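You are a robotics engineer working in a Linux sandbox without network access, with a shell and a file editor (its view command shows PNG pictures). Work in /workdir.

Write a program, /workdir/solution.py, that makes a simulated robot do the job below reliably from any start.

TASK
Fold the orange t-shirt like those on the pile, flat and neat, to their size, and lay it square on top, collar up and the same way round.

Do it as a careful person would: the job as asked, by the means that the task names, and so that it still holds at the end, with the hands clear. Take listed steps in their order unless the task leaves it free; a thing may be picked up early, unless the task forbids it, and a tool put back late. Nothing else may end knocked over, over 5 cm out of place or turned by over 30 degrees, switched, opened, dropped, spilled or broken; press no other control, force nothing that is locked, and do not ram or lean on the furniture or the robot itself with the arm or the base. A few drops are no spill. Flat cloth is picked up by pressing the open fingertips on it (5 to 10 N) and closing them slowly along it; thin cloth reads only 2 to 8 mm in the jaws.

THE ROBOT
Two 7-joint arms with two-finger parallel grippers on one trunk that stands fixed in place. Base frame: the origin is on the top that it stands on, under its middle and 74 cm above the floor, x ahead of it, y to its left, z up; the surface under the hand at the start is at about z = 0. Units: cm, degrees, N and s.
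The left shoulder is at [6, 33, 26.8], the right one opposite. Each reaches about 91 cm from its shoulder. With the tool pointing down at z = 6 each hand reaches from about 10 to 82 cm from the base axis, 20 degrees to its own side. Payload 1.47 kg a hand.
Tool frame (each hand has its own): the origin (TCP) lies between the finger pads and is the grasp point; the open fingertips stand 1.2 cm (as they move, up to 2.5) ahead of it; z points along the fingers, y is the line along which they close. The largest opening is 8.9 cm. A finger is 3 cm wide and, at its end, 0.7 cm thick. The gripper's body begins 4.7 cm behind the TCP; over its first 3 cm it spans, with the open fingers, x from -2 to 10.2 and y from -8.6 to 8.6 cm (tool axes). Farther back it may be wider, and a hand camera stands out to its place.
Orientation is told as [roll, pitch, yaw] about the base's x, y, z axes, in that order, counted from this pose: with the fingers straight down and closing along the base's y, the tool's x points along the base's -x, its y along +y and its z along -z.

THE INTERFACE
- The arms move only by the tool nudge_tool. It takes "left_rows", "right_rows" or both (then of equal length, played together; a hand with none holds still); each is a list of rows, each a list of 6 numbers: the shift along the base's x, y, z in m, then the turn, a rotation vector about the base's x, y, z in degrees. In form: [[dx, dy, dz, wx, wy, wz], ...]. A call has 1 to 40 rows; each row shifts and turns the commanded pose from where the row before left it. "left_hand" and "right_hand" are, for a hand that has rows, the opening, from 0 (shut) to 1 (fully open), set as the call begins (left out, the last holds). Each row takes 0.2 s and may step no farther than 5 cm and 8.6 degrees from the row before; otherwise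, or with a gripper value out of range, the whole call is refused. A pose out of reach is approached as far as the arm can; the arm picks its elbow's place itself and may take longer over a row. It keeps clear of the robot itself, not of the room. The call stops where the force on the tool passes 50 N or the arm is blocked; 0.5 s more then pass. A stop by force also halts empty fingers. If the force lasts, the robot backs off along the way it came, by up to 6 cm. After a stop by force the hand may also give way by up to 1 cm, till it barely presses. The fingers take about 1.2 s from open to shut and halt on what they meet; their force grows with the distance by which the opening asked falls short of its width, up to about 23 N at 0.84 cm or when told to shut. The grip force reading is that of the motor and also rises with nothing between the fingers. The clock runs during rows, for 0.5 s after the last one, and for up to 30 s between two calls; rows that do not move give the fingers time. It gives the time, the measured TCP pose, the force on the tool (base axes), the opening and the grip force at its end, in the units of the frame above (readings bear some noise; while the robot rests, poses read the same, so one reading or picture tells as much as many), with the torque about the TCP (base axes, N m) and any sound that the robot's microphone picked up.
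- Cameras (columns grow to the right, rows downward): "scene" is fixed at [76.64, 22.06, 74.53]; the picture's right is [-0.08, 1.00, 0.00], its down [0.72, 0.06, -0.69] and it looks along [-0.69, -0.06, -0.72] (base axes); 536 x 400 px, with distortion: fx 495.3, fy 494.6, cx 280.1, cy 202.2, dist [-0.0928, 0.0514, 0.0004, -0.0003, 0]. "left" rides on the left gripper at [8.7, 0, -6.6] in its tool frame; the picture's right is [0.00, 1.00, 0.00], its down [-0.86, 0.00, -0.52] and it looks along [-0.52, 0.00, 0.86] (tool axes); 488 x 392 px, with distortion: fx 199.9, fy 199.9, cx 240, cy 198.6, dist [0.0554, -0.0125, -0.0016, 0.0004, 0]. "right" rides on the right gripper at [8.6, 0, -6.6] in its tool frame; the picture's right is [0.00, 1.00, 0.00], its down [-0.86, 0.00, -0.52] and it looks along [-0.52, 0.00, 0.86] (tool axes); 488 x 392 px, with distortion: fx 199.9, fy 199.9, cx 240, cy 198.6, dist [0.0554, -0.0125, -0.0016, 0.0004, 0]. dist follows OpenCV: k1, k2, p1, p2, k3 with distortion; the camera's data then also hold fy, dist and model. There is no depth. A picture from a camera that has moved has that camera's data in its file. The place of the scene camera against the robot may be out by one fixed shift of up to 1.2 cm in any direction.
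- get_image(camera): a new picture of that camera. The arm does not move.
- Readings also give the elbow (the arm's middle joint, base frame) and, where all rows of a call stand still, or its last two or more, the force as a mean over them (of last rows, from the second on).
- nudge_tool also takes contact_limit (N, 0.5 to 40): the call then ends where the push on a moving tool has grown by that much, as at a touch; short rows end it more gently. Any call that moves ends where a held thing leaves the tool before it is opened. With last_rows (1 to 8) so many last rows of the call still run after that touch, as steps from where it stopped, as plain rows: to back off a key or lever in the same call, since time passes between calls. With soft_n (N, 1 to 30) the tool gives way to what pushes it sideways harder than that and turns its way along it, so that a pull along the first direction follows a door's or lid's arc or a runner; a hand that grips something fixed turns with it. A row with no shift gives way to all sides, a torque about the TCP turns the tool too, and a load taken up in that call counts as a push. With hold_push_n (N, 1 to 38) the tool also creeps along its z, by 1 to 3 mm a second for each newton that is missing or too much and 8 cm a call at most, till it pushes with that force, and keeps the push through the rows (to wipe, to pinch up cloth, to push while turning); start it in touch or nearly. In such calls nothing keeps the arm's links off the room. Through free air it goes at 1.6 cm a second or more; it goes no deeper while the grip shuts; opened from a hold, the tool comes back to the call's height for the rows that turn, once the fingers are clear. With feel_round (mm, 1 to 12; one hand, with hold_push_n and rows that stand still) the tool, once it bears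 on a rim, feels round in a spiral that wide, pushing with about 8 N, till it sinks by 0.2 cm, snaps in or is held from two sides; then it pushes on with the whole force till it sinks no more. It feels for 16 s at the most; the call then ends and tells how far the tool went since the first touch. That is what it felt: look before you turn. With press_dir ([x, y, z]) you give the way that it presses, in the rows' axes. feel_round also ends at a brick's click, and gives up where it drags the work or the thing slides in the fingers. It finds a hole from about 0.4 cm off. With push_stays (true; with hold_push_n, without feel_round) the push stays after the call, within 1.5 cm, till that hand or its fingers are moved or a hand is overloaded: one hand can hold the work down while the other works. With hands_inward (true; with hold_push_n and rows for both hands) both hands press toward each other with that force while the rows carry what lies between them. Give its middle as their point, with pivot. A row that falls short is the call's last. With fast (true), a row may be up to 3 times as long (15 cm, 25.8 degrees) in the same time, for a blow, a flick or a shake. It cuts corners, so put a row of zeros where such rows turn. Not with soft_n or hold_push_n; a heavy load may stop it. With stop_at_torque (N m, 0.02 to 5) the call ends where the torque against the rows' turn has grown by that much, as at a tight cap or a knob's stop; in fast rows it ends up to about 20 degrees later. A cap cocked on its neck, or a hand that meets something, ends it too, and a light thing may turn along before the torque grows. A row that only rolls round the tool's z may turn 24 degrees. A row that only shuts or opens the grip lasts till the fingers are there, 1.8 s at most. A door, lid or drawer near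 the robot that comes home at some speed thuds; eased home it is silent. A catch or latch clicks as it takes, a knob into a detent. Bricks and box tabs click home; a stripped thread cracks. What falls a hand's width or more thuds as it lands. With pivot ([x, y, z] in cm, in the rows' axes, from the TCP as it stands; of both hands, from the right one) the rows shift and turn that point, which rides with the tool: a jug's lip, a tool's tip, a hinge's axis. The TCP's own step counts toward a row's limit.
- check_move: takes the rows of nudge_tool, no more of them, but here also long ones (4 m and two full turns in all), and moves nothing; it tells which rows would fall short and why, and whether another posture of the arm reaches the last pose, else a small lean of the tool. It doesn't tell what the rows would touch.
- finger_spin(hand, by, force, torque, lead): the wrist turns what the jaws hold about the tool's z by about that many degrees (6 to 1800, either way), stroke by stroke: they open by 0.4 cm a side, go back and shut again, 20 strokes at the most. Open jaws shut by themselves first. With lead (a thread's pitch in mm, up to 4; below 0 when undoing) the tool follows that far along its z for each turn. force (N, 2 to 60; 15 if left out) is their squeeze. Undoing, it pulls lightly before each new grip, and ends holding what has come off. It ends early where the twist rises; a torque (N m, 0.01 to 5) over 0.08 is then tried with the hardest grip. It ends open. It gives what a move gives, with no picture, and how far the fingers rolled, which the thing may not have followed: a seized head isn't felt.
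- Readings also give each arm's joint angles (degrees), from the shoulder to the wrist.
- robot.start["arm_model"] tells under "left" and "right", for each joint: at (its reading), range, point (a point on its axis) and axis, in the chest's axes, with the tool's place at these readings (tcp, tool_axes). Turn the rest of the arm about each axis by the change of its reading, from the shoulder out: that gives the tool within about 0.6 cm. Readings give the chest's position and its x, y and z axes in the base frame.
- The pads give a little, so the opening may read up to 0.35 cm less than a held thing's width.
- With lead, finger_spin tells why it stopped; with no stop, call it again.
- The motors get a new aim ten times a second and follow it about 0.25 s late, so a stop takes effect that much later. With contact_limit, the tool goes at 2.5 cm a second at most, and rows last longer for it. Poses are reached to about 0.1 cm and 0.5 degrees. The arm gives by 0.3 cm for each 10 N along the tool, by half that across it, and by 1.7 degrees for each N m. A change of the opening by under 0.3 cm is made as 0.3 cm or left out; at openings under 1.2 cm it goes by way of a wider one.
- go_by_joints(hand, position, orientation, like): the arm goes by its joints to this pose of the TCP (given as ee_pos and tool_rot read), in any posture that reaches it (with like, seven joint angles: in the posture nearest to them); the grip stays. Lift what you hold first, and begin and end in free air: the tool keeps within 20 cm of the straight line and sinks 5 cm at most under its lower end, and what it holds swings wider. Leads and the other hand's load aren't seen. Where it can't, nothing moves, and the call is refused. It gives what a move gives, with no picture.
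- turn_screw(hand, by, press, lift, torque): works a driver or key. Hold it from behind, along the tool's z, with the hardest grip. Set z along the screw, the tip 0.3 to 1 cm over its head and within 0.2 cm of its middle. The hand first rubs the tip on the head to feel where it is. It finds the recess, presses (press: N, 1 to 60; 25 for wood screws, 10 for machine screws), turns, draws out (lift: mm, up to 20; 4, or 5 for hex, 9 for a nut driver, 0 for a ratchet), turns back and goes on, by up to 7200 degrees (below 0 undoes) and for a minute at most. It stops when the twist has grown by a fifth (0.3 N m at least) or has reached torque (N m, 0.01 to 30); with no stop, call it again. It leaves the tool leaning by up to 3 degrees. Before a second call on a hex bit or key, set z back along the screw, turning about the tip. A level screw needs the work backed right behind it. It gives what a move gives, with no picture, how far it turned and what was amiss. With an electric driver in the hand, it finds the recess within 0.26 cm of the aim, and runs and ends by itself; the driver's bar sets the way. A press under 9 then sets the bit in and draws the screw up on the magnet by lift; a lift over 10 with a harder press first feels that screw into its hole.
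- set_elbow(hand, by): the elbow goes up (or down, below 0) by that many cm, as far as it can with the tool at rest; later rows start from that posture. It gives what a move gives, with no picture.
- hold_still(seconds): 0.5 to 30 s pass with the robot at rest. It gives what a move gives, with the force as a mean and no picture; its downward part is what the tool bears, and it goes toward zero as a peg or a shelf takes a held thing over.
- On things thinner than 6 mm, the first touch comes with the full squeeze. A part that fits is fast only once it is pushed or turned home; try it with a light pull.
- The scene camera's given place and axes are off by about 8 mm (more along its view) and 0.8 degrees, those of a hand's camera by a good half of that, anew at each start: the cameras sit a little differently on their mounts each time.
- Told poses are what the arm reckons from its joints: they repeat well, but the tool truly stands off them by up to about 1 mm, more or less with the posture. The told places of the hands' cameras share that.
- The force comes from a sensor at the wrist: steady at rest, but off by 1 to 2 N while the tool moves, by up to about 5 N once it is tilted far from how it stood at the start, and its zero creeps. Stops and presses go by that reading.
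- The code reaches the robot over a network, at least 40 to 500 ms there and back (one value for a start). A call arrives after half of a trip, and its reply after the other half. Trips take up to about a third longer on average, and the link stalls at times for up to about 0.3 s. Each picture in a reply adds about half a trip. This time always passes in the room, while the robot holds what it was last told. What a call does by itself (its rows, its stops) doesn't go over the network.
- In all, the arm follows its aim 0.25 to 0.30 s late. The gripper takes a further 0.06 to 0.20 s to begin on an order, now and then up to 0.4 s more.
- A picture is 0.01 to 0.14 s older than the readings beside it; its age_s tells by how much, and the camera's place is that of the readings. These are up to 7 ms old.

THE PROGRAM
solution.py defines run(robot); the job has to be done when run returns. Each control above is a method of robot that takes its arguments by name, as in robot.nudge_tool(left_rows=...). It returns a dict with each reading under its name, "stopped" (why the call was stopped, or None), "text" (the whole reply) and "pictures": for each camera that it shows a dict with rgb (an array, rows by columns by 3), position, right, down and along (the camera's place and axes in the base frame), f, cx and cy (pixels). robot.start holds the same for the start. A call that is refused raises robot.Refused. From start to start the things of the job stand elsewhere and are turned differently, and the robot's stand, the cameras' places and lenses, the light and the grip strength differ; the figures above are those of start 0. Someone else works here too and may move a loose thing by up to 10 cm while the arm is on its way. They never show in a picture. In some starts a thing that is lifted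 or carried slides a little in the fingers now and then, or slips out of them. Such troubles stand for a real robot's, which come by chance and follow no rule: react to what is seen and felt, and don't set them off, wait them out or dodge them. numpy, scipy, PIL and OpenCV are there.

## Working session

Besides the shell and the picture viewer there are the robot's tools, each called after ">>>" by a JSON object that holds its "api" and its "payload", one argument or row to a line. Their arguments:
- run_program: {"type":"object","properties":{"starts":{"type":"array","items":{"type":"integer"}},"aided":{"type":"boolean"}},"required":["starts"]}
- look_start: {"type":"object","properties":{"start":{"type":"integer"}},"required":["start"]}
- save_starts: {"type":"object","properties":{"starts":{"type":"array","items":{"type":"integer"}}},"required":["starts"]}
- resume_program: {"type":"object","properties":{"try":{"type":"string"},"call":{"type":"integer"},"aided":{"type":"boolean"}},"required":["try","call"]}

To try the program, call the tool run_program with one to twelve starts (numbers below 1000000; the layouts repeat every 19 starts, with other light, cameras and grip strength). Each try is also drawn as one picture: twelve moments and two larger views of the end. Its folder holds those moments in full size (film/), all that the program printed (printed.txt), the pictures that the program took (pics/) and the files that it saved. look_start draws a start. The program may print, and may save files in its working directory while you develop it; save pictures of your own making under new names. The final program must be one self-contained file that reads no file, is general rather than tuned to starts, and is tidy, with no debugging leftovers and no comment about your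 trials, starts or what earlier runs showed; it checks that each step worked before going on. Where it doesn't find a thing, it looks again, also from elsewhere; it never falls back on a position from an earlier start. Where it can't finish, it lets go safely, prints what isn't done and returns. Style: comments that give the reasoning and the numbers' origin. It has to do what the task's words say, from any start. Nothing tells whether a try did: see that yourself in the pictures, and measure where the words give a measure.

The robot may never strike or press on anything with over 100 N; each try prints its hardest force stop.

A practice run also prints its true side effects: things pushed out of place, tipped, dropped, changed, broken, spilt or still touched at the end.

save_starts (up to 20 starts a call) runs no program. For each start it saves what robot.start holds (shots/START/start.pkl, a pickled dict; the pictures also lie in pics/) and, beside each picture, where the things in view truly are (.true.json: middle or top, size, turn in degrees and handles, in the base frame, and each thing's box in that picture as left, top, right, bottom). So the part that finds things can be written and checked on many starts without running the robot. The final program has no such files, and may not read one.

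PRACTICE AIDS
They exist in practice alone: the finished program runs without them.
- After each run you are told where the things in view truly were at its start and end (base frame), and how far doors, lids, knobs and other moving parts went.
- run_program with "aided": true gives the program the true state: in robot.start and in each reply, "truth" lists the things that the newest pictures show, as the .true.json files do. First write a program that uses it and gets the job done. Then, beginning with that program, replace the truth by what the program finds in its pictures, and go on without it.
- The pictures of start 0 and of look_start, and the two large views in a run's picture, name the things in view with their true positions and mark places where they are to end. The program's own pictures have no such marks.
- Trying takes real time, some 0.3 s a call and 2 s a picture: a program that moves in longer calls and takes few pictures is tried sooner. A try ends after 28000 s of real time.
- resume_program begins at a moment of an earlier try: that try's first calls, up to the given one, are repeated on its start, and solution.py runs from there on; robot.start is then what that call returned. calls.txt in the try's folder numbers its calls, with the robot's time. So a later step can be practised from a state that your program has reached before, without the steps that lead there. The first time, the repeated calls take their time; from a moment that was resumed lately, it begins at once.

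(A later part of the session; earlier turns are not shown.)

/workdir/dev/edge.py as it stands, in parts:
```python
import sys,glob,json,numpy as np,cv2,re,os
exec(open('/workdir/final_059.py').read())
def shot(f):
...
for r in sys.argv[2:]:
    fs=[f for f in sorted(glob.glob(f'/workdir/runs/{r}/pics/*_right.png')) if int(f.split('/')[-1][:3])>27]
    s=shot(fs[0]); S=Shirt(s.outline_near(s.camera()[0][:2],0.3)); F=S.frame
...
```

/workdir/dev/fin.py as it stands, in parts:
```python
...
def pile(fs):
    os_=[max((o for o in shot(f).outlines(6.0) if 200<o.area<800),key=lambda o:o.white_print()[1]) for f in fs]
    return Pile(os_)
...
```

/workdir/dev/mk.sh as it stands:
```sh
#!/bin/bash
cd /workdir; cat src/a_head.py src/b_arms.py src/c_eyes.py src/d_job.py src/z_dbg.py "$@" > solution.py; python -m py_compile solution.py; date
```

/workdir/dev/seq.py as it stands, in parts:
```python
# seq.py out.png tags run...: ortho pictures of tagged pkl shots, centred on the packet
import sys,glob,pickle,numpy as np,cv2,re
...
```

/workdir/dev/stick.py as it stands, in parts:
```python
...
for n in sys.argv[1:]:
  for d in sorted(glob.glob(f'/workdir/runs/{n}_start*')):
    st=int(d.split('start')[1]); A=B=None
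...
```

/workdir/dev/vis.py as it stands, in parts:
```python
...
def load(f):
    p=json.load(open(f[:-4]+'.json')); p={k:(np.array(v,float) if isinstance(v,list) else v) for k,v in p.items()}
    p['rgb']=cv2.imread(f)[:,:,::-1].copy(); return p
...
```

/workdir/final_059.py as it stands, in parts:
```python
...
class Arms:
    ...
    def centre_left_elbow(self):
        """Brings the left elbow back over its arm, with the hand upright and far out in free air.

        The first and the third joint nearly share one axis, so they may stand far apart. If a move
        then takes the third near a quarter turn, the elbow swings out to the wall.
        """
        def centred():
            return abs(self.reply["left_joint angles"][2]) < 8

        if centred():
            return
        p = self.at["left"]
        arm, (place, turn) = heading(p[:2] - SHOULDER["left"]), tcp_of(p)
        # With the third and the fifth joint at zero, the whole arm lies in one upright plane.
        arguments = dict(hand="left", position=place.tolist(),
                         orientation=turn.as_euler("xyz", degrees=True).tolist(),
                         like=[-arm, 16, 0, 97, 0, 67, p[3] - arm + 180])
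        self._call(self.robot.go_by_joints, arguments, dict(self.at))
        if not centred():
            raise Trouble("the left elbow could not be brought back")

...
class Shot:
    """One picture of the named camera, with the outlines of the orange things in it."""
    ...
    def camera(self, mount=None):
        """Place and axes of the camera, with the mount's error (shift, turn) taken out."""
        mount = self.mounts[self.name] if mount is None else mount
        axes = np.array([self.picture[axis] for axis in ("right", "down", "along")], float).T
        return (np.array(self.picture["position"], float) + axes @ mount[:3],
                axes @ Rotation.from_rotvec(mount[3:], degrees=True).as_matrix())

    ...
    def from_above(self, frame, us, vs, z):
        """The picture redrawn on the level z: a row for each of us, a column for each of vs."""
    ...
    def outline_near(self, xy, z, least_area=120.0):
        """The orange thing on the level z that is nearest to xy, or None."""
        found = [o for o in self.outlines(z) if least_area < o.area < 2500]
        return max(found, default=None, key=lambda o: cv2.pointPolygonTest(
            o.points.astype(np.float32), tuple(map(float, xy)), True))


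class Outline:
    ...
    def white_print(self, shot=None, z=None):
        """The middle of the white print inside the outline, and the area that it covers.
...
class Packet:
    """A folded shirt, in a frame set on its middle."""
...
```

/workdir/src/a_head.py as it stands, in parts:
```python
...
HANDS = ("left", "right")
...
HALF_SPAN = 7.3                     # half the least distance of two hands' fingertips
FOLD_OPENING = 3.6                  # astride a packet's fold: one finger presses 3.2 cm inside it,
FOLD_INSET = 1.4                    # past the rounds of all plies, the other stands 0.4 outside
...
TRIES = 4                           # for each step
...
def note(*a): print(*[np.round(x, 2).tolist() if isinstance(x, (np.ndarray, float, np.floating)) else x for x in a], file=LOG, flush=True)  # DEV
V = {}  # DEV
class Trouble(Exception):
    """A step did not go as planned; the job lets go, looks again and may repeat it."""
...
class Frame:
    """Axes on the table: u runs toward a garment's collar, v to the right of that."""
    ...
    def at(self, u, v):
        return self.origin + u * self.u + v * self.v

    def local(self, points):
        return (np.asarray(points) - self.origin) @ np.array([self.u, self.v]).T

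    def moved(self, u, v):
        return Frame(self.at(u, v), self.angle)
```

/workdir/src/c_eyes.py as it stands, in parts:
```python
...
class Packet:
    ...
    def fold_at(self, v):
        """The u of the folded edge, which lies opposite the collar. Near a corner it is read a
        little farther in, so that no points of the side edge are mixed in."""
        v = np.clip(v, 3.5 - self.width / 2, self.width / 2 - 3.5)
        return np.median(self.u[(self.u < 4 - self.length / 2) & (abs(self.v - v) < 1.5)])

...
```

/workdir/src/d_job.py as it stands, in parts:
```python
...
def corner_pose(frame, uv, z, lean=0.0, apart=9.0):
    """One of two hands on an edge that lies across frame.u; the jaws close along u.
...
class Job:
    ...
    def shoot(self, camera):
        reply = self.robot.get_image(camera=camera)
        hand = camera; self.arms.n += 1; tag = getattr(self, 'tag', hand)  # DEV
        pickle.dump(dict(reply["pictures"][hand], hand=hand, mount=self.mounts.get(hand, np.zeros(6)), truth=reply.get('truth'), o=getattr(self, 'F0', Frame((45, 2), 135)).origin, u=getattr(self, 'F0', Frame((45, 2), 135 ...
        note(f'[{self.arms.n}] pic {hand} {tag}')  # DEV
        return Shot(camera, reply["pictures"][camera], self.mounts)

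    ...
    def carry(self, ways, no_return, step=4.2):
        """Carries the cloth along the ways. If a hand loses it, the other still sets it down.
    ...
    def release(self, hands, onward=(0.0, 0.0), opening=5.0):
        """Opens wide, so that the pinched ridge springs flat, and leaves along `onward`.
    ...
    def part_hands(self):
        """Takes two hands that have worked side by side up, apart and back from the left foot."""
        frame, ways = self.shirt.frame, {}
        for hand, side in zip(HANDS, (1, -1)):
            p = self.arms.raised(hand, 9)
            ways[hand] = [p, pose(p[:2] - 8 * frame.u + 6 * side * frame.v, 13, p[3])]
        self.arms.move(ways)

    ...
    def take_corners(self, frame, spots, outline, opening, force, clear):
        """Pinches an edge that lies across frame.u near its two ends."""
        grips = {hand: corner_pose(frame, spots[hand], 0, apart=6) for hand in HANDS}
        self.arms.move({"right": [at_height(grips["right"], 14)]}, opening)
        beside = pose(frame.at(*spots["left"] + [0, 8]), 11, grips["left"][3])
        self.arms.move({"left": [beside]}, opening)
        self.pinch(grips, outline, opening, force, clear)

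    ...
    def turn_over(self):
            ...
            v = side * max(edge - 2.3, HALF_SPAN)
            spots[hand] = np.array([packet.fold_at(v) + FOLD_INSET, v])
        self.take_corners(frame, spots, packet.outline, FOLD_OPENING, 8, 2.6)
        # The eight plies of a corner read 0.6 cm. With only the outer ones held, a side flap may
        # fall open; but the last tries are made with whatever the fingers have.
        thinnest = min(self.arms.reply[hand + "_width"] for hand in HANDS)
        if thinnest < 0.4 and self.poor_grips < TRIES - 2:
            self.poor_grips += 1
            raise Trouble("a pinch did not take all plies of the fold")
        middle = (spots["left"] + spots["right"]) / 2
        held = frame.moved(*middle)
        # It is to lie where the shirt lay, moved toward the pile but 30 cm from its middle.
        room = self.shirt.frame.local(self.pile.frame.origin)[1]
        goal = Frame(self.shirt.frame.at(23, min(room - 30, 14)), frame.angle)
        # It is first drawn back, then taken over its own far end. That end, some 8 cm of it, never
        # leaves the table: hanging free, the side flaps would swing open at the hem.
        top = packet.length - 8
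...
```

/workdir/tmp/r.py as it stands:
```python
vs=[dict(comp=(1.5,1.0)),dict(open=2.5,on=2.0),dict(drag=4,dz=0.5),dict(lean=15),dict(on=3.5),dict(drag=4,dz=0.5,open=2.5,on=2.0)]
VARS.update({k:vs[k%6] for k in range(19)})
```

View /workdir/tmp/a.png

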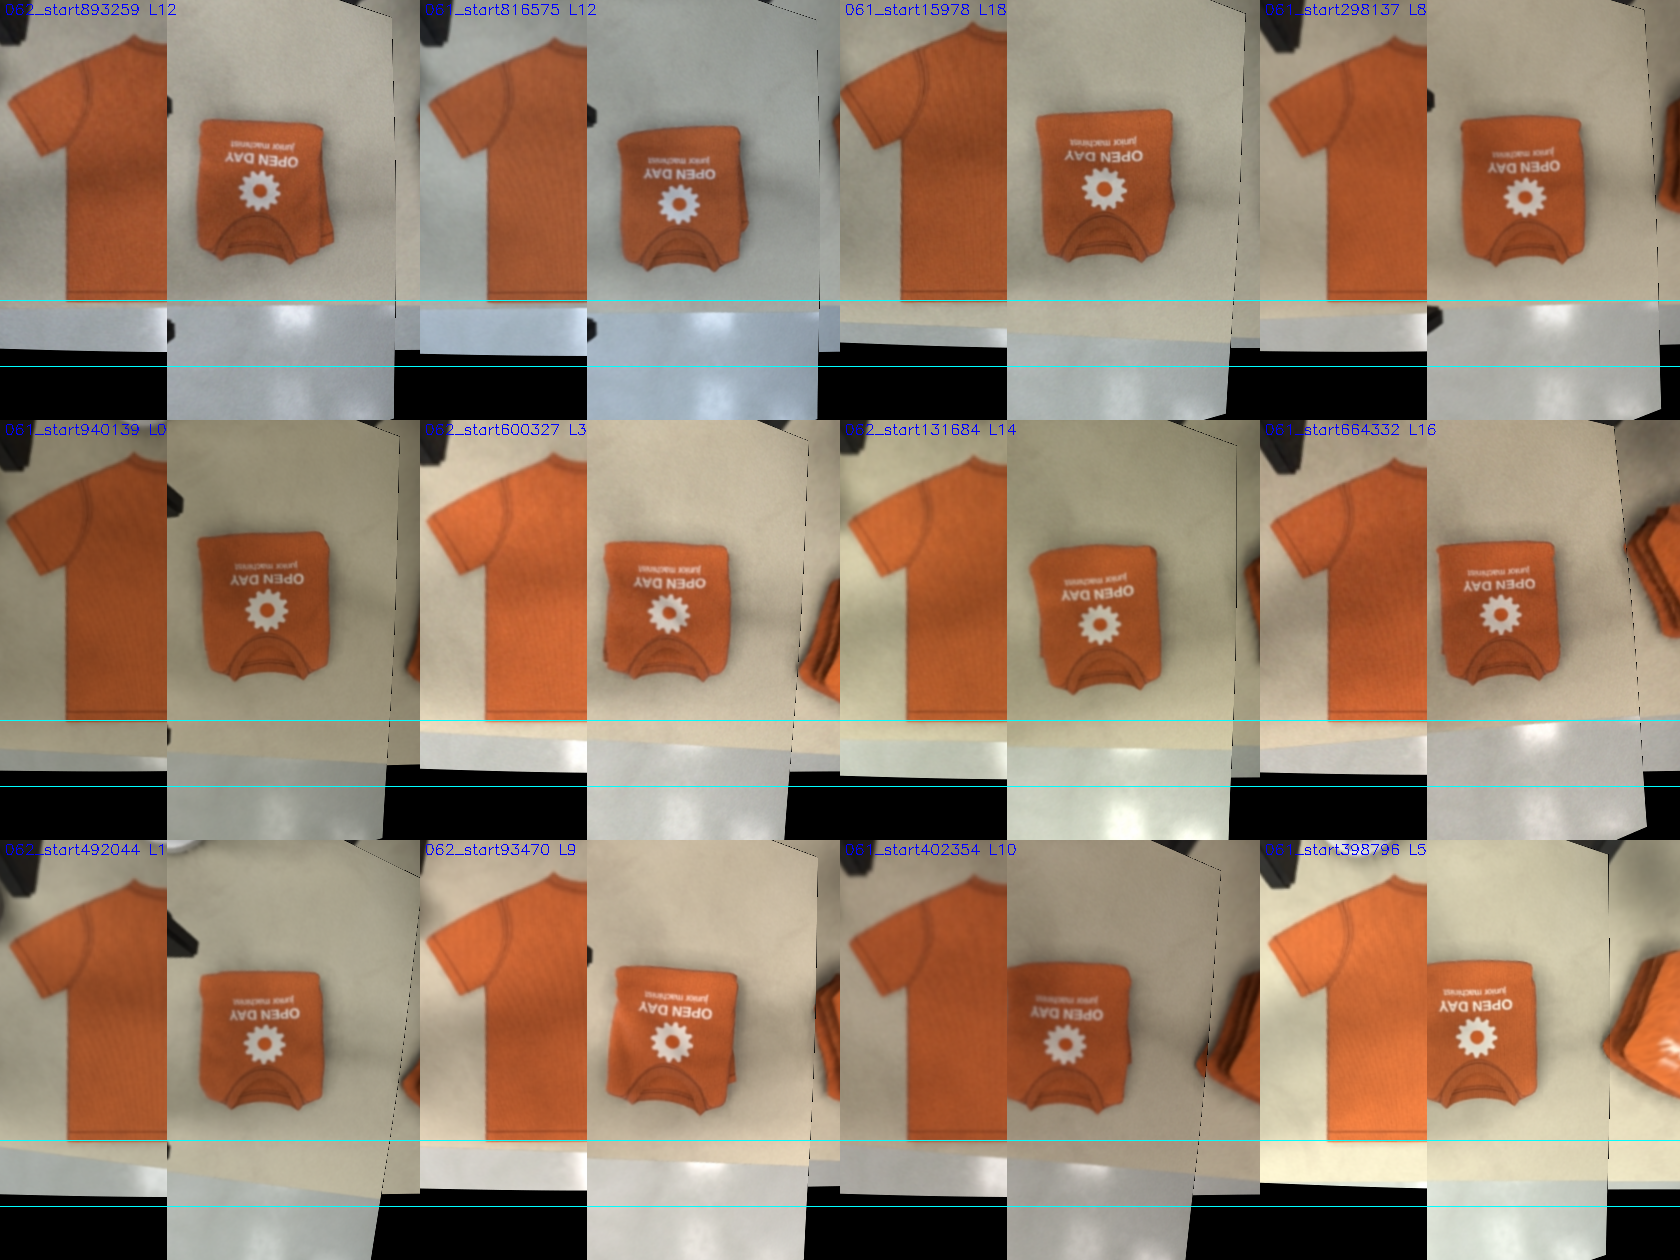

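```bash
cd /workdir && cat > dev/g34.py <<'E'
# g34.py out.png layouts NNN... : halved and turned packet of the tries on these layouts (any build)
import sys,glob,json,numpy as np,cv2,re,os
exec(open('/workdir/final_059.py').read())
def shot(f):
    P=json.load(open(f[:-4]+'.json')); P['rgb']=cv2.cvtColor(cv2.imread(f),cv2.COLOR_BGR2RGB)
    return Shot('left',P,{'left':np.zeros(6)})
Ls=eval(sys.argv[2]); cols=[]
for n in sys.argv[3:]:
  for d in sorted(glob.glob(f'/workdir/runs/{n}_start*')):
    st=int(d.split('start')[1]); A=B=None
    if st%19 not in Ls: continue
    for f in sorted(glob.glob(d+'/pics/*_right.png')):
        P=json.load(open(f[:-4]+'.json'))
        if int(f.split('/')[-1][:3])<85 or not 28<P['position'][2]<36 or P['along'][2]>-0.9: continue
        s=shot(f); o=s.outline_near(s.camera()[0][:2],0.8)
        if o is None or o.area>450: continue
        if o.white_print()[1]>10: B=B or o
        elif B is None: A=o
    if A is None or B is None: continue
    ims=[]
    for o in (A,B):
        K=Packet(o,135); g=np.arange(-12,12,0.12); im=o.shot.from_above(K.frame,-g,g,0.8)
        im=np.ascontiguousarray(np.clip(im*200/np.median(im[70:130,70:130,0]),0,255).astype(np.uint8))
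        cv2.putText(im,'L%d %s %d %.1f'%(st%19,n,st,K.width),(2,10),0,0.4,(0,0,255),1); ims.append(im)
    cols.append((Ls.index(st%19),np.vstack(ims)))
cols=[c for _,c in sorted(cols,key=lambda c:c[0])]
while len(cols)%8: cols.append(cols[0]*0)
cv2.imwrite(sys.argv[1],cv2.cvtColor(np.vstack([np.hstack(cols[i:i+8]) for i in range(0,len(cols),8)]),cv2.COLOR_RGB2BGR))
E
python dev/g34.py tmp/a.png [12,8,16] 051 053 054 056 059 061 062
```

```text
(no output)
```

View /workdir/tmp/a.png

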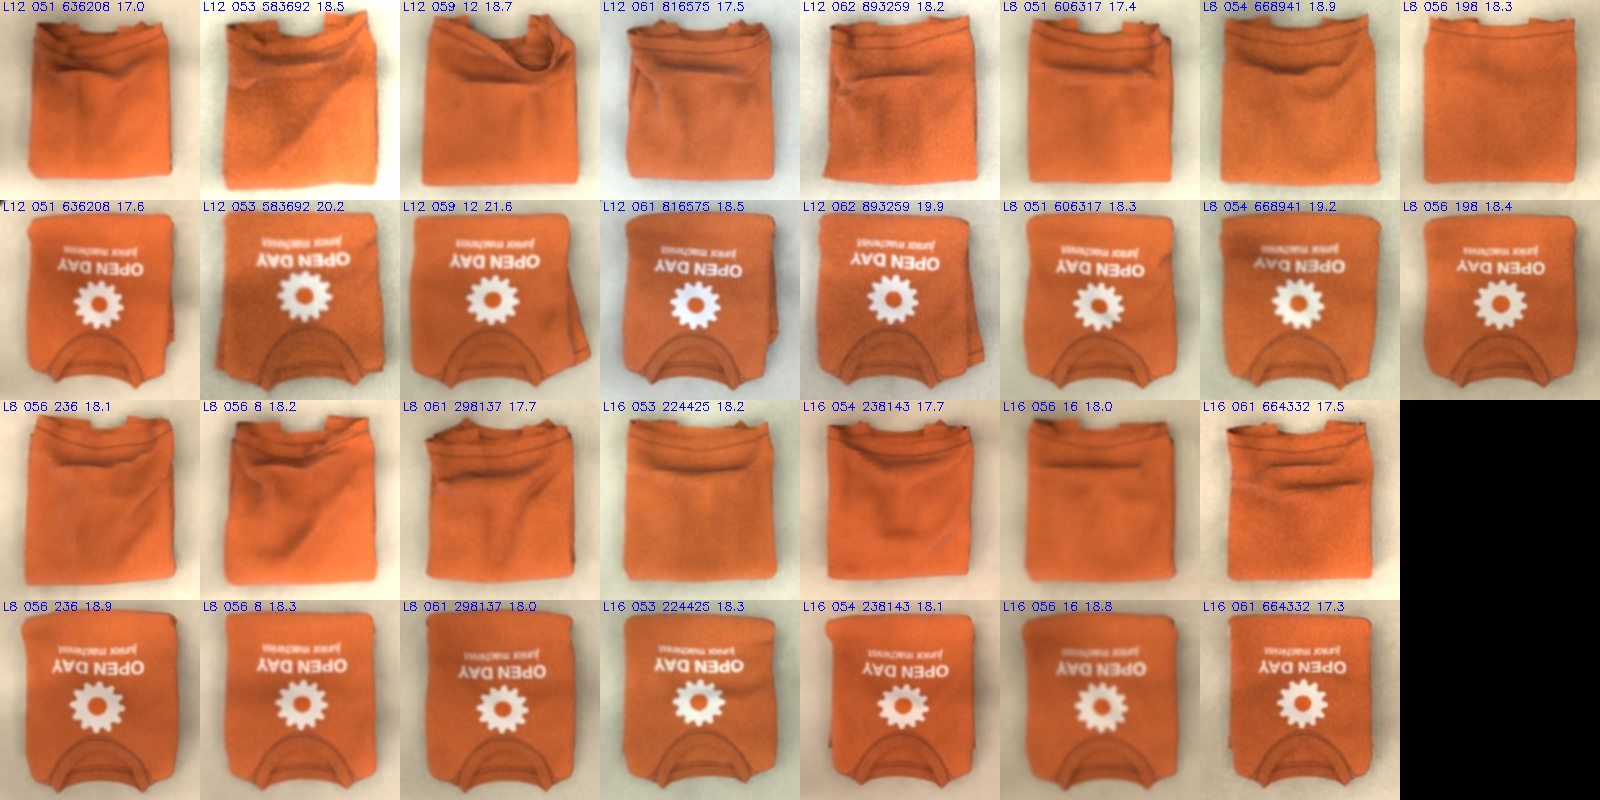

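>>> {"api": "save_starts", "payload": {
  "starts": [259,278,297,316,335,354,373,392,411,430,449,468]
}}

```text
shots/259: start.pkl, pics/000_scene.true.json, pics/000_right.true.json, pics/000_left.true.json
shots/278: start.pkl, pics/000_scene.true.json, pics/000_right.true.json, pics/000_left.true.json
shots/297: start.pkl, pics/000_scene.true.json, pics/000_right.true.json, pics/000_left.true.json
shots/316: start.pkl, pics/000_scene.true.json, pics/000_right.true.json, pics/000_left.true.json
shots/335: start.pkl, pics/000_scene.true.json, pics/000_right.true.json, pics/000_left.true.json
shots/354: start.pkl, pics/000_scene.true.json, pics/000_right.true.json, pics/000_left.true.json
shots/373: start.pkl, pics/000_scene.true.json, pics/000_right.true.json, pics/000_left.true.json
shots/392: start.pkl, pics/000_scene.true.json, pics/000_right.true.json, pics/000_left.true.json
shots/411: start.pkl, pics/000_scene.true.json, pics/000_right.true.json, pics/000_left.true.json
shots/430: start.pkl, pics/000_scene.true.json, pics/000_right.true.json, pics/000_left.true.json
shots/449: start.pkl, pics/000_scene.true.json, pics/000_right.true.json, pics/000_left.true.json
shots/468: start.pkl, pics/000_scene.true.json, pics/000_right.true.json, pics/000_left.true.json
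```

```bash
cd /workdir && for r in 059_start12 056_start8 053_start583692; do echo == $r; sed -n '/^HALF/,/top4/p' runs/$r/log.txt | cut -c1-170 | grep -v '^share' | awk '/top3/{p=1} p' | grep -v 'pic ' | head -64; done
```

```text
== 059_start12
PACKET top3 [26.78, 18.25] 133.62 size 18.39 20.05 fill 0.89 print [-0.74, -0.05] 0.0
[84] t=161.5 real=1119 {'right_rows': 3, 'right_hand': 3.6} 
     r [27.4, 7.0, 13.9, -136.6, 4.4, 4.3] F [0.4, 0.3, -0.2] w 3.6 g 0.1 q [34, -3, 27, 132, 0, 44, 19]
[85] t=163.7 real=1121 {'left_rows': 7, 'left_hand': 3.6} 
     l [43.6, 22.8, 11.0, -136.3, -0.1, -0.1] F [0.1, 0.1, 0.3] w 3.55 g 0.0 q [3, -7, 11, 141, 2, 45, 57]
[86] t=165.1 real=1122 {'left_rows': 3, 'left_hand': 3.6, 'right_rows': 3, 'right_hand': 3.6} 
     l [37.9, 17.3, 4.7, -136.5, -3.9, -4.1] F [0.0, 0.4, 0.3] w 3.55 g 0.1 q [8, -3, 15, 149, 10, 35, 58]
     r [27.4, 7.0, 4.6, -136.6, 4.3, 4.2] F [0.4, 0.0, -0.6] w 3.6 g 0.1 q [35, 9, 26, 137, -12, 28, 28]
[89] t=166.9 real=1129 {'left_rows': 1, 'right_rows': 1} 
     l [37.7, 17.3, 2.6, -136.5, -4.5, -4.4] F [-0.1, 0.5, 0.2] w 3.55 g 0.2 q [8, 0, 15, 150, 10, 32, 58]
     r [27.4, 6.9, 2.6, -136.1, 4.5, 3.9] F [0.6, 0.3, -0.2] w 3.6 g 0.1 q [36, 12, 24, 137, -16, 26, 31]
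[90] t=169.7 real=1159 {'hold_push_n': 8, 'left_rows': 10, 'right_rows': 10} 
     l [37.6, 17.0, 0.8, -136.6, -4.4, -4.2] F [-0.3, 1.1, 7.3] w 3.6 g 0.5 q [8, 3, 15, 150, 9, 28, 59]
     r [27.5, 7.3, 0.6, -136.0, 4.5, 4.3] F [-1.9, -0.9, 7.1] w 3.65 g 1.3 q [38, 16, 22, 136, -20, 22, 34]
[91] t=171.7 real=1190 {'hold_push_n': 8, 'left_rows': 2, 'left_hand': 0.0, 'right_rows': 2, 'right_hand': 0.0} 
     l [37.6, 17.1, 1.0, -136.6, -4.4, -4.0] F [-2.2, 1.6, 8.1] w 0.65 g 28.4 q [8, 3, 15, 150, 9, 29, 59]
     r [27.6, 7.4, 0.7, -136.1, 4.5, 4.4] F [-1.5, 0.8, 8.8] w 0.55 g 27.8 q [38, 16, 22, 136, -20, 23, 34]
[92] t=172.8 real=1214 {'left_rows': 1, 'right_rows': 1} 
     l [37.6, 17.1, 1.0, -136.6, -4.4, -4.0] F [-2.2, 1.7, 8.1] w 0.65 g 27.9 q [8, 3, 15, 150, 9, 29, 59]
     r [27.6, 7.4, 0.7, -136.1, 4.5, 4.4] F [-1.7, 0.7, 8.7] w 0.55 g 28.5 q [38, 16, 22, 136, -20, 23, 34]
PINCH [0.65, 0.55]
[93] t=175.8 real=1261 {'left_rows': 11, 'right_rows': 11} 
     l [51.0, 10.2, 7.7, -136.3, -6.7, -6.4] F [-2.1, -1.1, 0.1] w 0.55 g 27.8 q [10, 19, 14, 114, 5, 50, 63]
     r [40.7, -0.4, 7.5, -136.5, 6.4, 5.8] F [1.9, 1.4, -0.2] w 0.55 g 27.9 q [23, 7, 19, 134, -5, 29, 3]
[94] t=178.9 real=1298 {'left_rows': 11, 'right_rows': 11} 
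     l [68.5, 5.9, 10.4, -136.6, -4.7, -6.7] F [-0.8, -0.3, 0.0] w 0.55 g 28.0 q [15, 52, 10, 55, 0, 74, 65]
     r [58.0, -4.2, 10.4, -136.5, 6.3, 6.3] F [1.6, 0.8, -0.4] w 0.55 g 27.8 q [15, 23, 14, 105, -4, 42, -12]
[95] t=182.0 real=1357 {'left_rows': 11, 'right_rows': 11} 
     l [56.0, 19.2, 12.1, -135.9, -6.7, -6.3] F [-1.3, -0.9, -0.1] w 0.55 g 28.0 q [3, 18, 9, 106, 5, 60, 53]
     r [45.5, 8.9, 12.0, -136.4, 6.7, 5.9] F [2.0, 1.3, -0.7] w 0.55 g 27.8 q [30, 19, 17, 109, -9, 43, 9]
[96] t=184.9 real=1427 {'left_rows': 11, 'right_rows': 11} 
     l [46.7, 28.8, 2.8, -136.5, -6.4, -6.2] F [-1.2, -0.9, 0.7] w 0.55 g 28.1 q [-3, 10, 6, 135, 8, 40, 39]
     r [36.3, 18.7, 2.8, -136.4, 6.5, 6.4] F [1.3, 0.5, -0.6] w 0.55 g 27.9 q [45, 32, 15, 106, -19, 34, 29]
[97] t=186.5 real=1453 {'left_rows': 1, 'left_hand': 5.0, 'right_rows': 1, 'right_hand': 5.0} 
     l [46.7, 28.8, 2.8, -136.5, -6.4, -6.2] F [-0.3, 0.2, 0.6] w 4.95 g 0.1 q [-3, 10, 6, 135, 8, 40, 39]
     r [36.3, 18.7, 2.8, -136.4, 6.5, 6.4] F [0.3, -0.1, -0.1] w 5.0 g 0.0 q [45, 32, 15, 106, -19, 34, 29]
[98] t=191.6 real=1467 {'left_rows': 21, 'right_rows': 21} 
     l [46.1, 29.5, 7.4, -136.6, -6.5, -6.3] F [-0.1, 0.6, 0.5] w 4.95 g 0.1 q [-3, 3, 5, 134, 8, 48, 39]
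     r [35.6, 19.3, 7.4, -136.2, 6.6, 6.2] F [0.3, -0.1, 0.1] w 5.0 g 0.1 q [45, 28, 17, 105, -17, 40, 28]
[99] t=193.1 real=1469 {'left_rows': 4, 'right_rows': 4} 
     l [56.0, 28.2, 13.0, -136.6, -0.3, 0.1] F [-0.1, 0.2, -0.1] w 4.95 g 0.1 q [0, 11, 6, 115, -1, 53, 50]
     r [37.1, 9.4, 13.0, -136.1, 0.1, 0.4] F [0.5, 0.0, -0.3] w 5.0 g 0.1 q [35, 15, 20, 110, -6, 54, 14]
[100] t=195.1 real=1472 {'left_rows': 6, 'left_hand': 8.9, 'right_rows': 6, 'right_hand': 8.9} 
     l [60.0, 44.0, 20.0, -136.6, 0.1, 0.1] F [0.5, 0.2, 0.1] w 8.88 g 0.0 q [-10, 15, 0, 97, 0, 66, 31]
     r [37.2, 9.4, 14.0, -136.2, 0.1, 0.3] F [0.0, 0.0, -0.4] w 8.88 g 0.0 q [35, 14, 20, 110, -6, 55, 14]
[101] t=196.8 real=1473 {'right_rows': 4, 'right_hand': 8.9} 
     r [46.6, 14.7, 21.0, -135.3, 10.1, 10.4] F [0.9, -0.1, -0.1] w 8.88 g 0.0 q [33, 19, 18, 96, -9, 50, 10]
== 056_start8
PACKET top3 [28.94, 21.28] 133.36 size 17.94 19.98 fill 0.9 print [-0.52, 0.14] 0.0
[88] t=150.2 real=1149 {'right_rows': 3, 'right_hand': 3.6} 
     r [29.5, 10.1, 14.1, -136.6, 4.4, 4.3] F [-0.1, -0.5, 0.0] w 3.57 g 0.1 q [34, 4, 28, 124, -5, 45, 22]
[89] t=152.1 real=1151 {'left_rows': 6, 'left_hand': 3.6} 
     l [45.6, 25.8, 11.0, -136.5, 0.0, 0.1] F [-0.1, 0.1, -0.7] w 3.57 g 0.1 q [20, -5, -10, 139, -1, 46, 54]
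[90] t=153.4 real=1153 {'left_rows': 3, 'left_hand': 3.6, 'right_rows': 3, 'right_hand': 3.6} 
     l [39.9, 20.3, 4.6, -136.6, -4.5, -4.3] F [0.2, 0.1, -0.6] w 3.57 g 0.0 q [24, -1, -6, 147, 8, 37, 54]
     r [29.4, 10.1, 4.5, -136.7, 4.2, 4.0] F [-0.1, -0.1, -0.1] w 3.57 g 0.0 q [36, 16, 25, 128, -16, 31, 30]
[93] t=154.4 real=1163 {'left_rows': 1, 'right_rows': 1} 
     l [39.9, 20.4, 2.6, -136.6, -4.5, -4.3] F [0.1, 0.2, -0.2] w 3.57 g 0.0 q [24, 1, -6, 148, 10, 33, 52]
     r [29.5, 10.0, 2.7, -136.7, 4.6, 4.5] F [0.0, 0.2, -0.1] w 3.57 g 0.0 q [37, 18, 23, 129, -19, 28, 32]
[94] t=157.0 real=1224 {'hold_push_n': 8, 'left_rows': 10, 'right_rows': 10} 
     l [39.8, 20.2, 0.7, -136.6, -4.6, -4.2] F [-0.7, 0.7, 7.3] w 3.6 g 0.8 q [24, 5, -6, 148, 12, 29, 51]
     r [29.7, 10.4, 0.5, -136.6, 4.5, 4.7] F [-1.5, -1.1, 6.3] w 3.6 g 0.7 q [39, 22, 21, 129, -22, 25, 34]
[95] t=158.7 real=1276 {'hold_push_n': 8, 'left_rows': 2, 'left_hand': 0.0, 'right_rows': 2, 'right_hand': 0.0} 
     l [39.9, 20.2, 0.7, -137.0, -4.1, -4.2] F [0.8, 0.6, 8.0] w 0.59 g 25.9 q [24, 5, -5, 148, 12, 29, 51]
     r [29.8, 10.4, 0.6, -136.5, 4.9, 4.8] F [0.1, -0.9, 7.4] w 0.59 g 25.6 q [39, 21, 21, 129, -22, 25, 35]
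[96] t=159.5 real=1303 {'left_rows': 1, 'right_rows': 1} 
     l [39.9, 20.2, 0.7, -137.0, -4.1, -4.2] F [0.7, 0.6, 8.1] w 0.59 g 25.8 q [24, 5, -5, 148, 12, 29, 51]
     r [29.8, 10.4, 0.6, -136.5, 4.9, 4.8] F [0.4, -1.1, 7.4] w 0.59 g 25.8 q [39, 21, 21, 129, -22, 25, 35]
PINCH [0.59, 0.59]
[97] t=163.2 real=1374 {'left_rows': 11, 'right_rows': 11} 
     l [52.8, 13.2, 7.7, -136.6, -6.6, -6.1] F [-1.1, -0.7, -0.8] w 0.53 g 25.4 q [24, 19, -4, 113, 12, 52, 55]
     r [42.5, 2.8, 7.6, -136.8, 6.3, 5.5] F [1.1, 1.1, 0.1] w 0.56 g 25.2 q [23, 13, 21, 126, -9, 32, 8]
[98] t=166.0 real=1416 {'left_rows': 11, 'right_rows': 11} 
     l [70.1, 8.6, 10.3, -136.6, -3.9, -7.2] F [-1.0, -0.9, -0.7] w 0.56 g 25.8 q [19, 53, -3, 54, 11, 74, 57]
     r [59.7, -1.8, 10.3, -136.7, 6.5, 6.0] F [1.6, 1.2, -0.1] w 0.56 g 26.2 q [15, 29, 16, 98, -8, 45, -8]
[99] t=169.6 real=1471 {'left_rows': 11, 'right_rows': 11} 
     l [57.7, 21.7, 11.9, -136.5, -6.7, -6.0] F [-0.4, -0.4, -0.4] w 0.56 g 25.6 q [15, 20, -7, 103, 10, 62, 46]
     r [47.3, 11.5, 12.1, -136.6, 6.5, 6.3] F [0.9, 0.7, 0.1] w 0.56 g 25.7 q [30, 25, 19, 101, -12, 45, 11]
[100] t=172.4 real=1523 {'left_rows': 11, 'right_rows': 11} 
     l [48.3, 31.6, 2.8, -136.5, -6.6, -6.1] F [-0.7, -0.9, -0.1] w 0.53 g 25.6 q [9, 13, -10, 131, 12, 42, 33]
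     r [38.0, 21.3, 2.8, -136.6, 6.7, 6.3] F [1.3, 0.9, 0.4] w 0.56 g 26.1 q [45, 37, 16, 97, -20, 38, 30]
[101] t=174.1 real=1546 {'left_rows': 1, 'left_hand': 5.0, 'right_rows': 1, 'right_hand': 5.0} 
     l [48.3, 31.6, 2.8, -136.5, -6.6, -6.1] F [-0.1, 0.3, -0.2] w 5.0 g 0.0 q [9, 13, -10, 131, 12, 42, 33]
     r [37.9, 21.3, 2.8, -136.5, 6.7, 6.3] F [0.1, -0.1, 0.0] w 5.04 g 0.0 q [45, 37, 16, 98, -20, 38, 30]
[102] t=178.9 real=1557 {'left_rows': 21, 'right_rows': 21} 
     l [47.7, 32.3, 7.4, -136.4, -6.8, -6.2] F [0.0, 0.3, -0.8] w 5.0 g 0.0 q [8, 6, -10, 130, 9, 49, 34]
     r [37.3, 22.0, 7.4, -136.7, 6.7, 6.5] F [0.0, 0.0, 0.4] w 5.04 g 0.1 q [46, 33, 18, 96, -18, 43, 29]
[103] t=180.3 real=1559 {'left_rows': 4, 'right_rows': 4} 
     l [57.6, 30.7, 13.0, -136.5, 0.0, 0.1] F [0.1, 0.5, -0.5] w 5.0 g 0.1 q [11, 13, -9, 112, 2, 53, 44]
     r [38.5, 12.1, 13.0, -136.7, -0.1, 0.2] F [0.1, 0.0, -0.3] w 5.04 g 0.0 q [35, 21, 21, 102, -8, 57, 16]
[104] t=182.1 real=1561 {'left_rows': 5, 'left_hand': 8.9, 'right_rows': 5, 'right_hand': 8.9} 
     l [52.0, 44.1, 20.1, -136.6, 0.4, -0.1] F [0.3, 0.1, 0.2] w 8.89 g 0.0 q [2, 0, -16, 116, 0, 62, 29]
     r [38.5, 12.1, 14.1, -136.7, 0.0, 0.1] F [0.0, 0.0, 0.0] w 8.89 g 0.1 q [35, 20, 21, 102, -8, 58, 16]
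[105] t=183.3 real=1562 {'hand': 'left'} 
     l [52.1, 44.1, 20.0, -136.7, 0.3, -0.1] F [0.1, 0.4, 0.0] w 8.89 g 0.1 q [2, 0, -16, 116, 0, 62, 29]
[106] t=184.7 real=1564 {'right_rows': 4, 'right_hand': 8.9} 
     r [48.3, 17.4, 20.9, -134.6, 10.5, 10.5] F [0.3, 0.2, 0.4] w 8.89 g 0.0 q [34, 25, 19, 87, -12, 53, 12]
== 053_start583692sed: can't read runs/053_start583692/log.txt: No such file or directory
```

```bash
cd /workdir && cat > tmp/turn.py <<'E'
def turn_over(self):
    packet, frame = self.packet, self.packet.frame
    spots = {}
    for hand, side in zip(HANDS, (1, -1)):
        edge = packet.edge(side, 2 - packet.length / 2, 6 - packet.length / 2)
        v = side * max(edge - 2.3, HALF_SPAN)
        spots[hand] = np.array([packet.fold_at(v) + FOLD_INSET, v])
    self.take_corners(frame, spots, packet.outline, FOLD_OPENING, 8, 2.6)
    thinnest = min(self.arms.reply[hand + "_width"] for hand in HANDS)
    if thinnest < 0.4 and self.poor_grips < TRIES - 2:
        self.poor_grips += 1
        raise Trouble("a pinch did not take all plies of the fold")
    middle = (spots["left"] + spots["right"]) / 2
    held = frame.moved(*middle)
    room = self.shirt.frame.local(self.pile.frame.origin)[1]
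    goal = Frame(self.shirt.frame.at(V.get('gu',23), min(room - 30, V.get('gv',14))), frame.angle)
    top = packet.length - V.get('rest',8)
    first=[(held, 0, 3.5), (held, -6, 7)]
    if V.get('early'):
        du=goal.local(held.origin)[0]
        first=[(held, 0, 3.5), (held, -2, 5), (goal, du-14, 6)]
    parts=[first+[(goal, -33, top - 2)], [(goal, -29, top - 1),(goal, -22, top)], [(goal, -15, top)], [(goal, -9, top)], [(goal, -3, 6),(goal, 0, 2.8)]]
    self.expected = goal.moved(-packet.length / 2, 0)
    for i,stations in enumerate(parts):
        self.carry({hand: [corner_pose(f.moved(u, 0), spots[hand] - middle, z)
                       for f, u, z in stations] for hand in HANDS}, 0.0, step=2.0)
        if i<4 and V.get('pics',1): self.tag='turn%d'%i; self.shoot('left')
    self.release(HANDS, 0.3 * goal.u)
    self.part_hands()
Job.turn_over=turn_over
_steps = Job.steps
Job.steps = lambda self: _steps(self)[:6]
Job.flaws = lambda self: ["this practice build stops after the turn"]
def finish(j): pass
def picked(j):
    f=j.robot.start['pictures']['scene']['f']; V.update(BYF[min(BYF,key=lambda k:abs(k-f))]); note('VAR',0,V)
E
cat > dev/byf.py <<'E'
# byf.py 'variants' starts... : assigns the variants in turn to the starts (told apart by the scene camera's f)
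import sys,pickle
vs=eval(sys.argv[1]); D={}
for i,s in enumerate(sys.argv[2:]):
    D[float(pickle.load(open(f'/workdir/shots/{s}/start.pkl','rb'))['pictures']['scene']['f'])]=vs[i%len(vs)]
assert len(D)==len(sys.argv)-2
print('BYF =',D)
E
python dev/byf.py '[dict(base=1),dict(gu=28),dict(early=1),dict(gv=7)]' 259 278 297 316 335 354 373 392 411 430 449 468 > tmp/r.py; cat tmp/r.py; dev/mk.sh tmp/turn.py tmp/r.py
```

```text
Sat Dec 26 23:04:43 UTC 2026Traceback (most recent call last):
  File "/workdir/dev/byf.py", line 6, in <module>
    assert len(D)==len(sys.argv)-2
           ^^^^^^^^^^^^^^^^^^^^^^^
AssertionError
```

```bash
cd /workdir && sed -i "s/D\[float(pickle.load(open(f'\/workdir\/shots\/{s}\/start.pkl','rb'))\['pictures'\]\['scene'\]\['f'\])\]/P=pickle.load(open(f'\/workdir\/shots\/{s}\/start.pkl','rb'))['pictures']['scene']; D[tuple(map(float,P['position']))]/" dev/byf.py && cat dev/byf.py && sed -i "s/f=j.robot.start\['pictures'\]\['scene'\]\['f'\]; V.update(BYF\[min(BYF,key=lambda k:abs(k-f))\])/f=np.array(j.robot.start['pictures']['scene']['position']); V.update(BYF[min(BYF,key=lambda k:np.linalg.norm(f-k))])/" tmp/turn.py && tail -2 tmp/turn.py && python dev/byf.py '[dict(base=1),dict(gu=28),dict(early=1),dict(gv=7)]' 259 278 297 316 335 354 373 392 411 430 449 468 > tmp/r.py; cat tmp/r.py; dev/mk.sh tmp/turn.py tmp/r.py
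```

```text
# byf.py 'variants' starts... : assigns the variants in turn to the starts (told apart by the scene camera's f)
import sys,pickle
vs=eval(sys.argv[1]); D={}
for i,s in enumerate(sys.argv[2:]):
    P=pickle.load(open(f'/workdir/shots/{s}/start.pkl','rb'))['pictures']['scene']; D[tuple(map(float,P['position']))]=vs[i%len(vs)]
assert len(D)==len(sys.argv)-2
print('BYF =',D)
def picked(j):
    f=np.array(j.robot.start['pictures']['scene']['position']); V.update(BYF[min(BYF,key=lambda k:np.linalg.norm(f-k))]); note('VAR',0,V)
BYF = {(76.42, 45.66, 81.08): {'base': 1}, (87.47, 56.02, 62.25): {'gu': 28}, (78.48, 55.68, 62.8): {'early': 1}, (89.93, 17.49, 68.73): {'gv': 7}, (85.21, 44.51, 56.88): {'base': 1}, (95.17, 6.03, 64.96): {'gu': 28}, (99.78, 21.16, 56.51): {'early': 1}, (81.73, 76.73, 95.19): {'gv': 7}, (75.51, 35.63, 78.75): {'base': 1}, (82.28, 10.57, 78.41): {'gu': 28}, (84.7, 39.12, 73.71): {'early': 1}, (95.36, 25.03, 62.06): {'gv': 7}}
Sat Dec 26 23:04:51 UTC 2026
```

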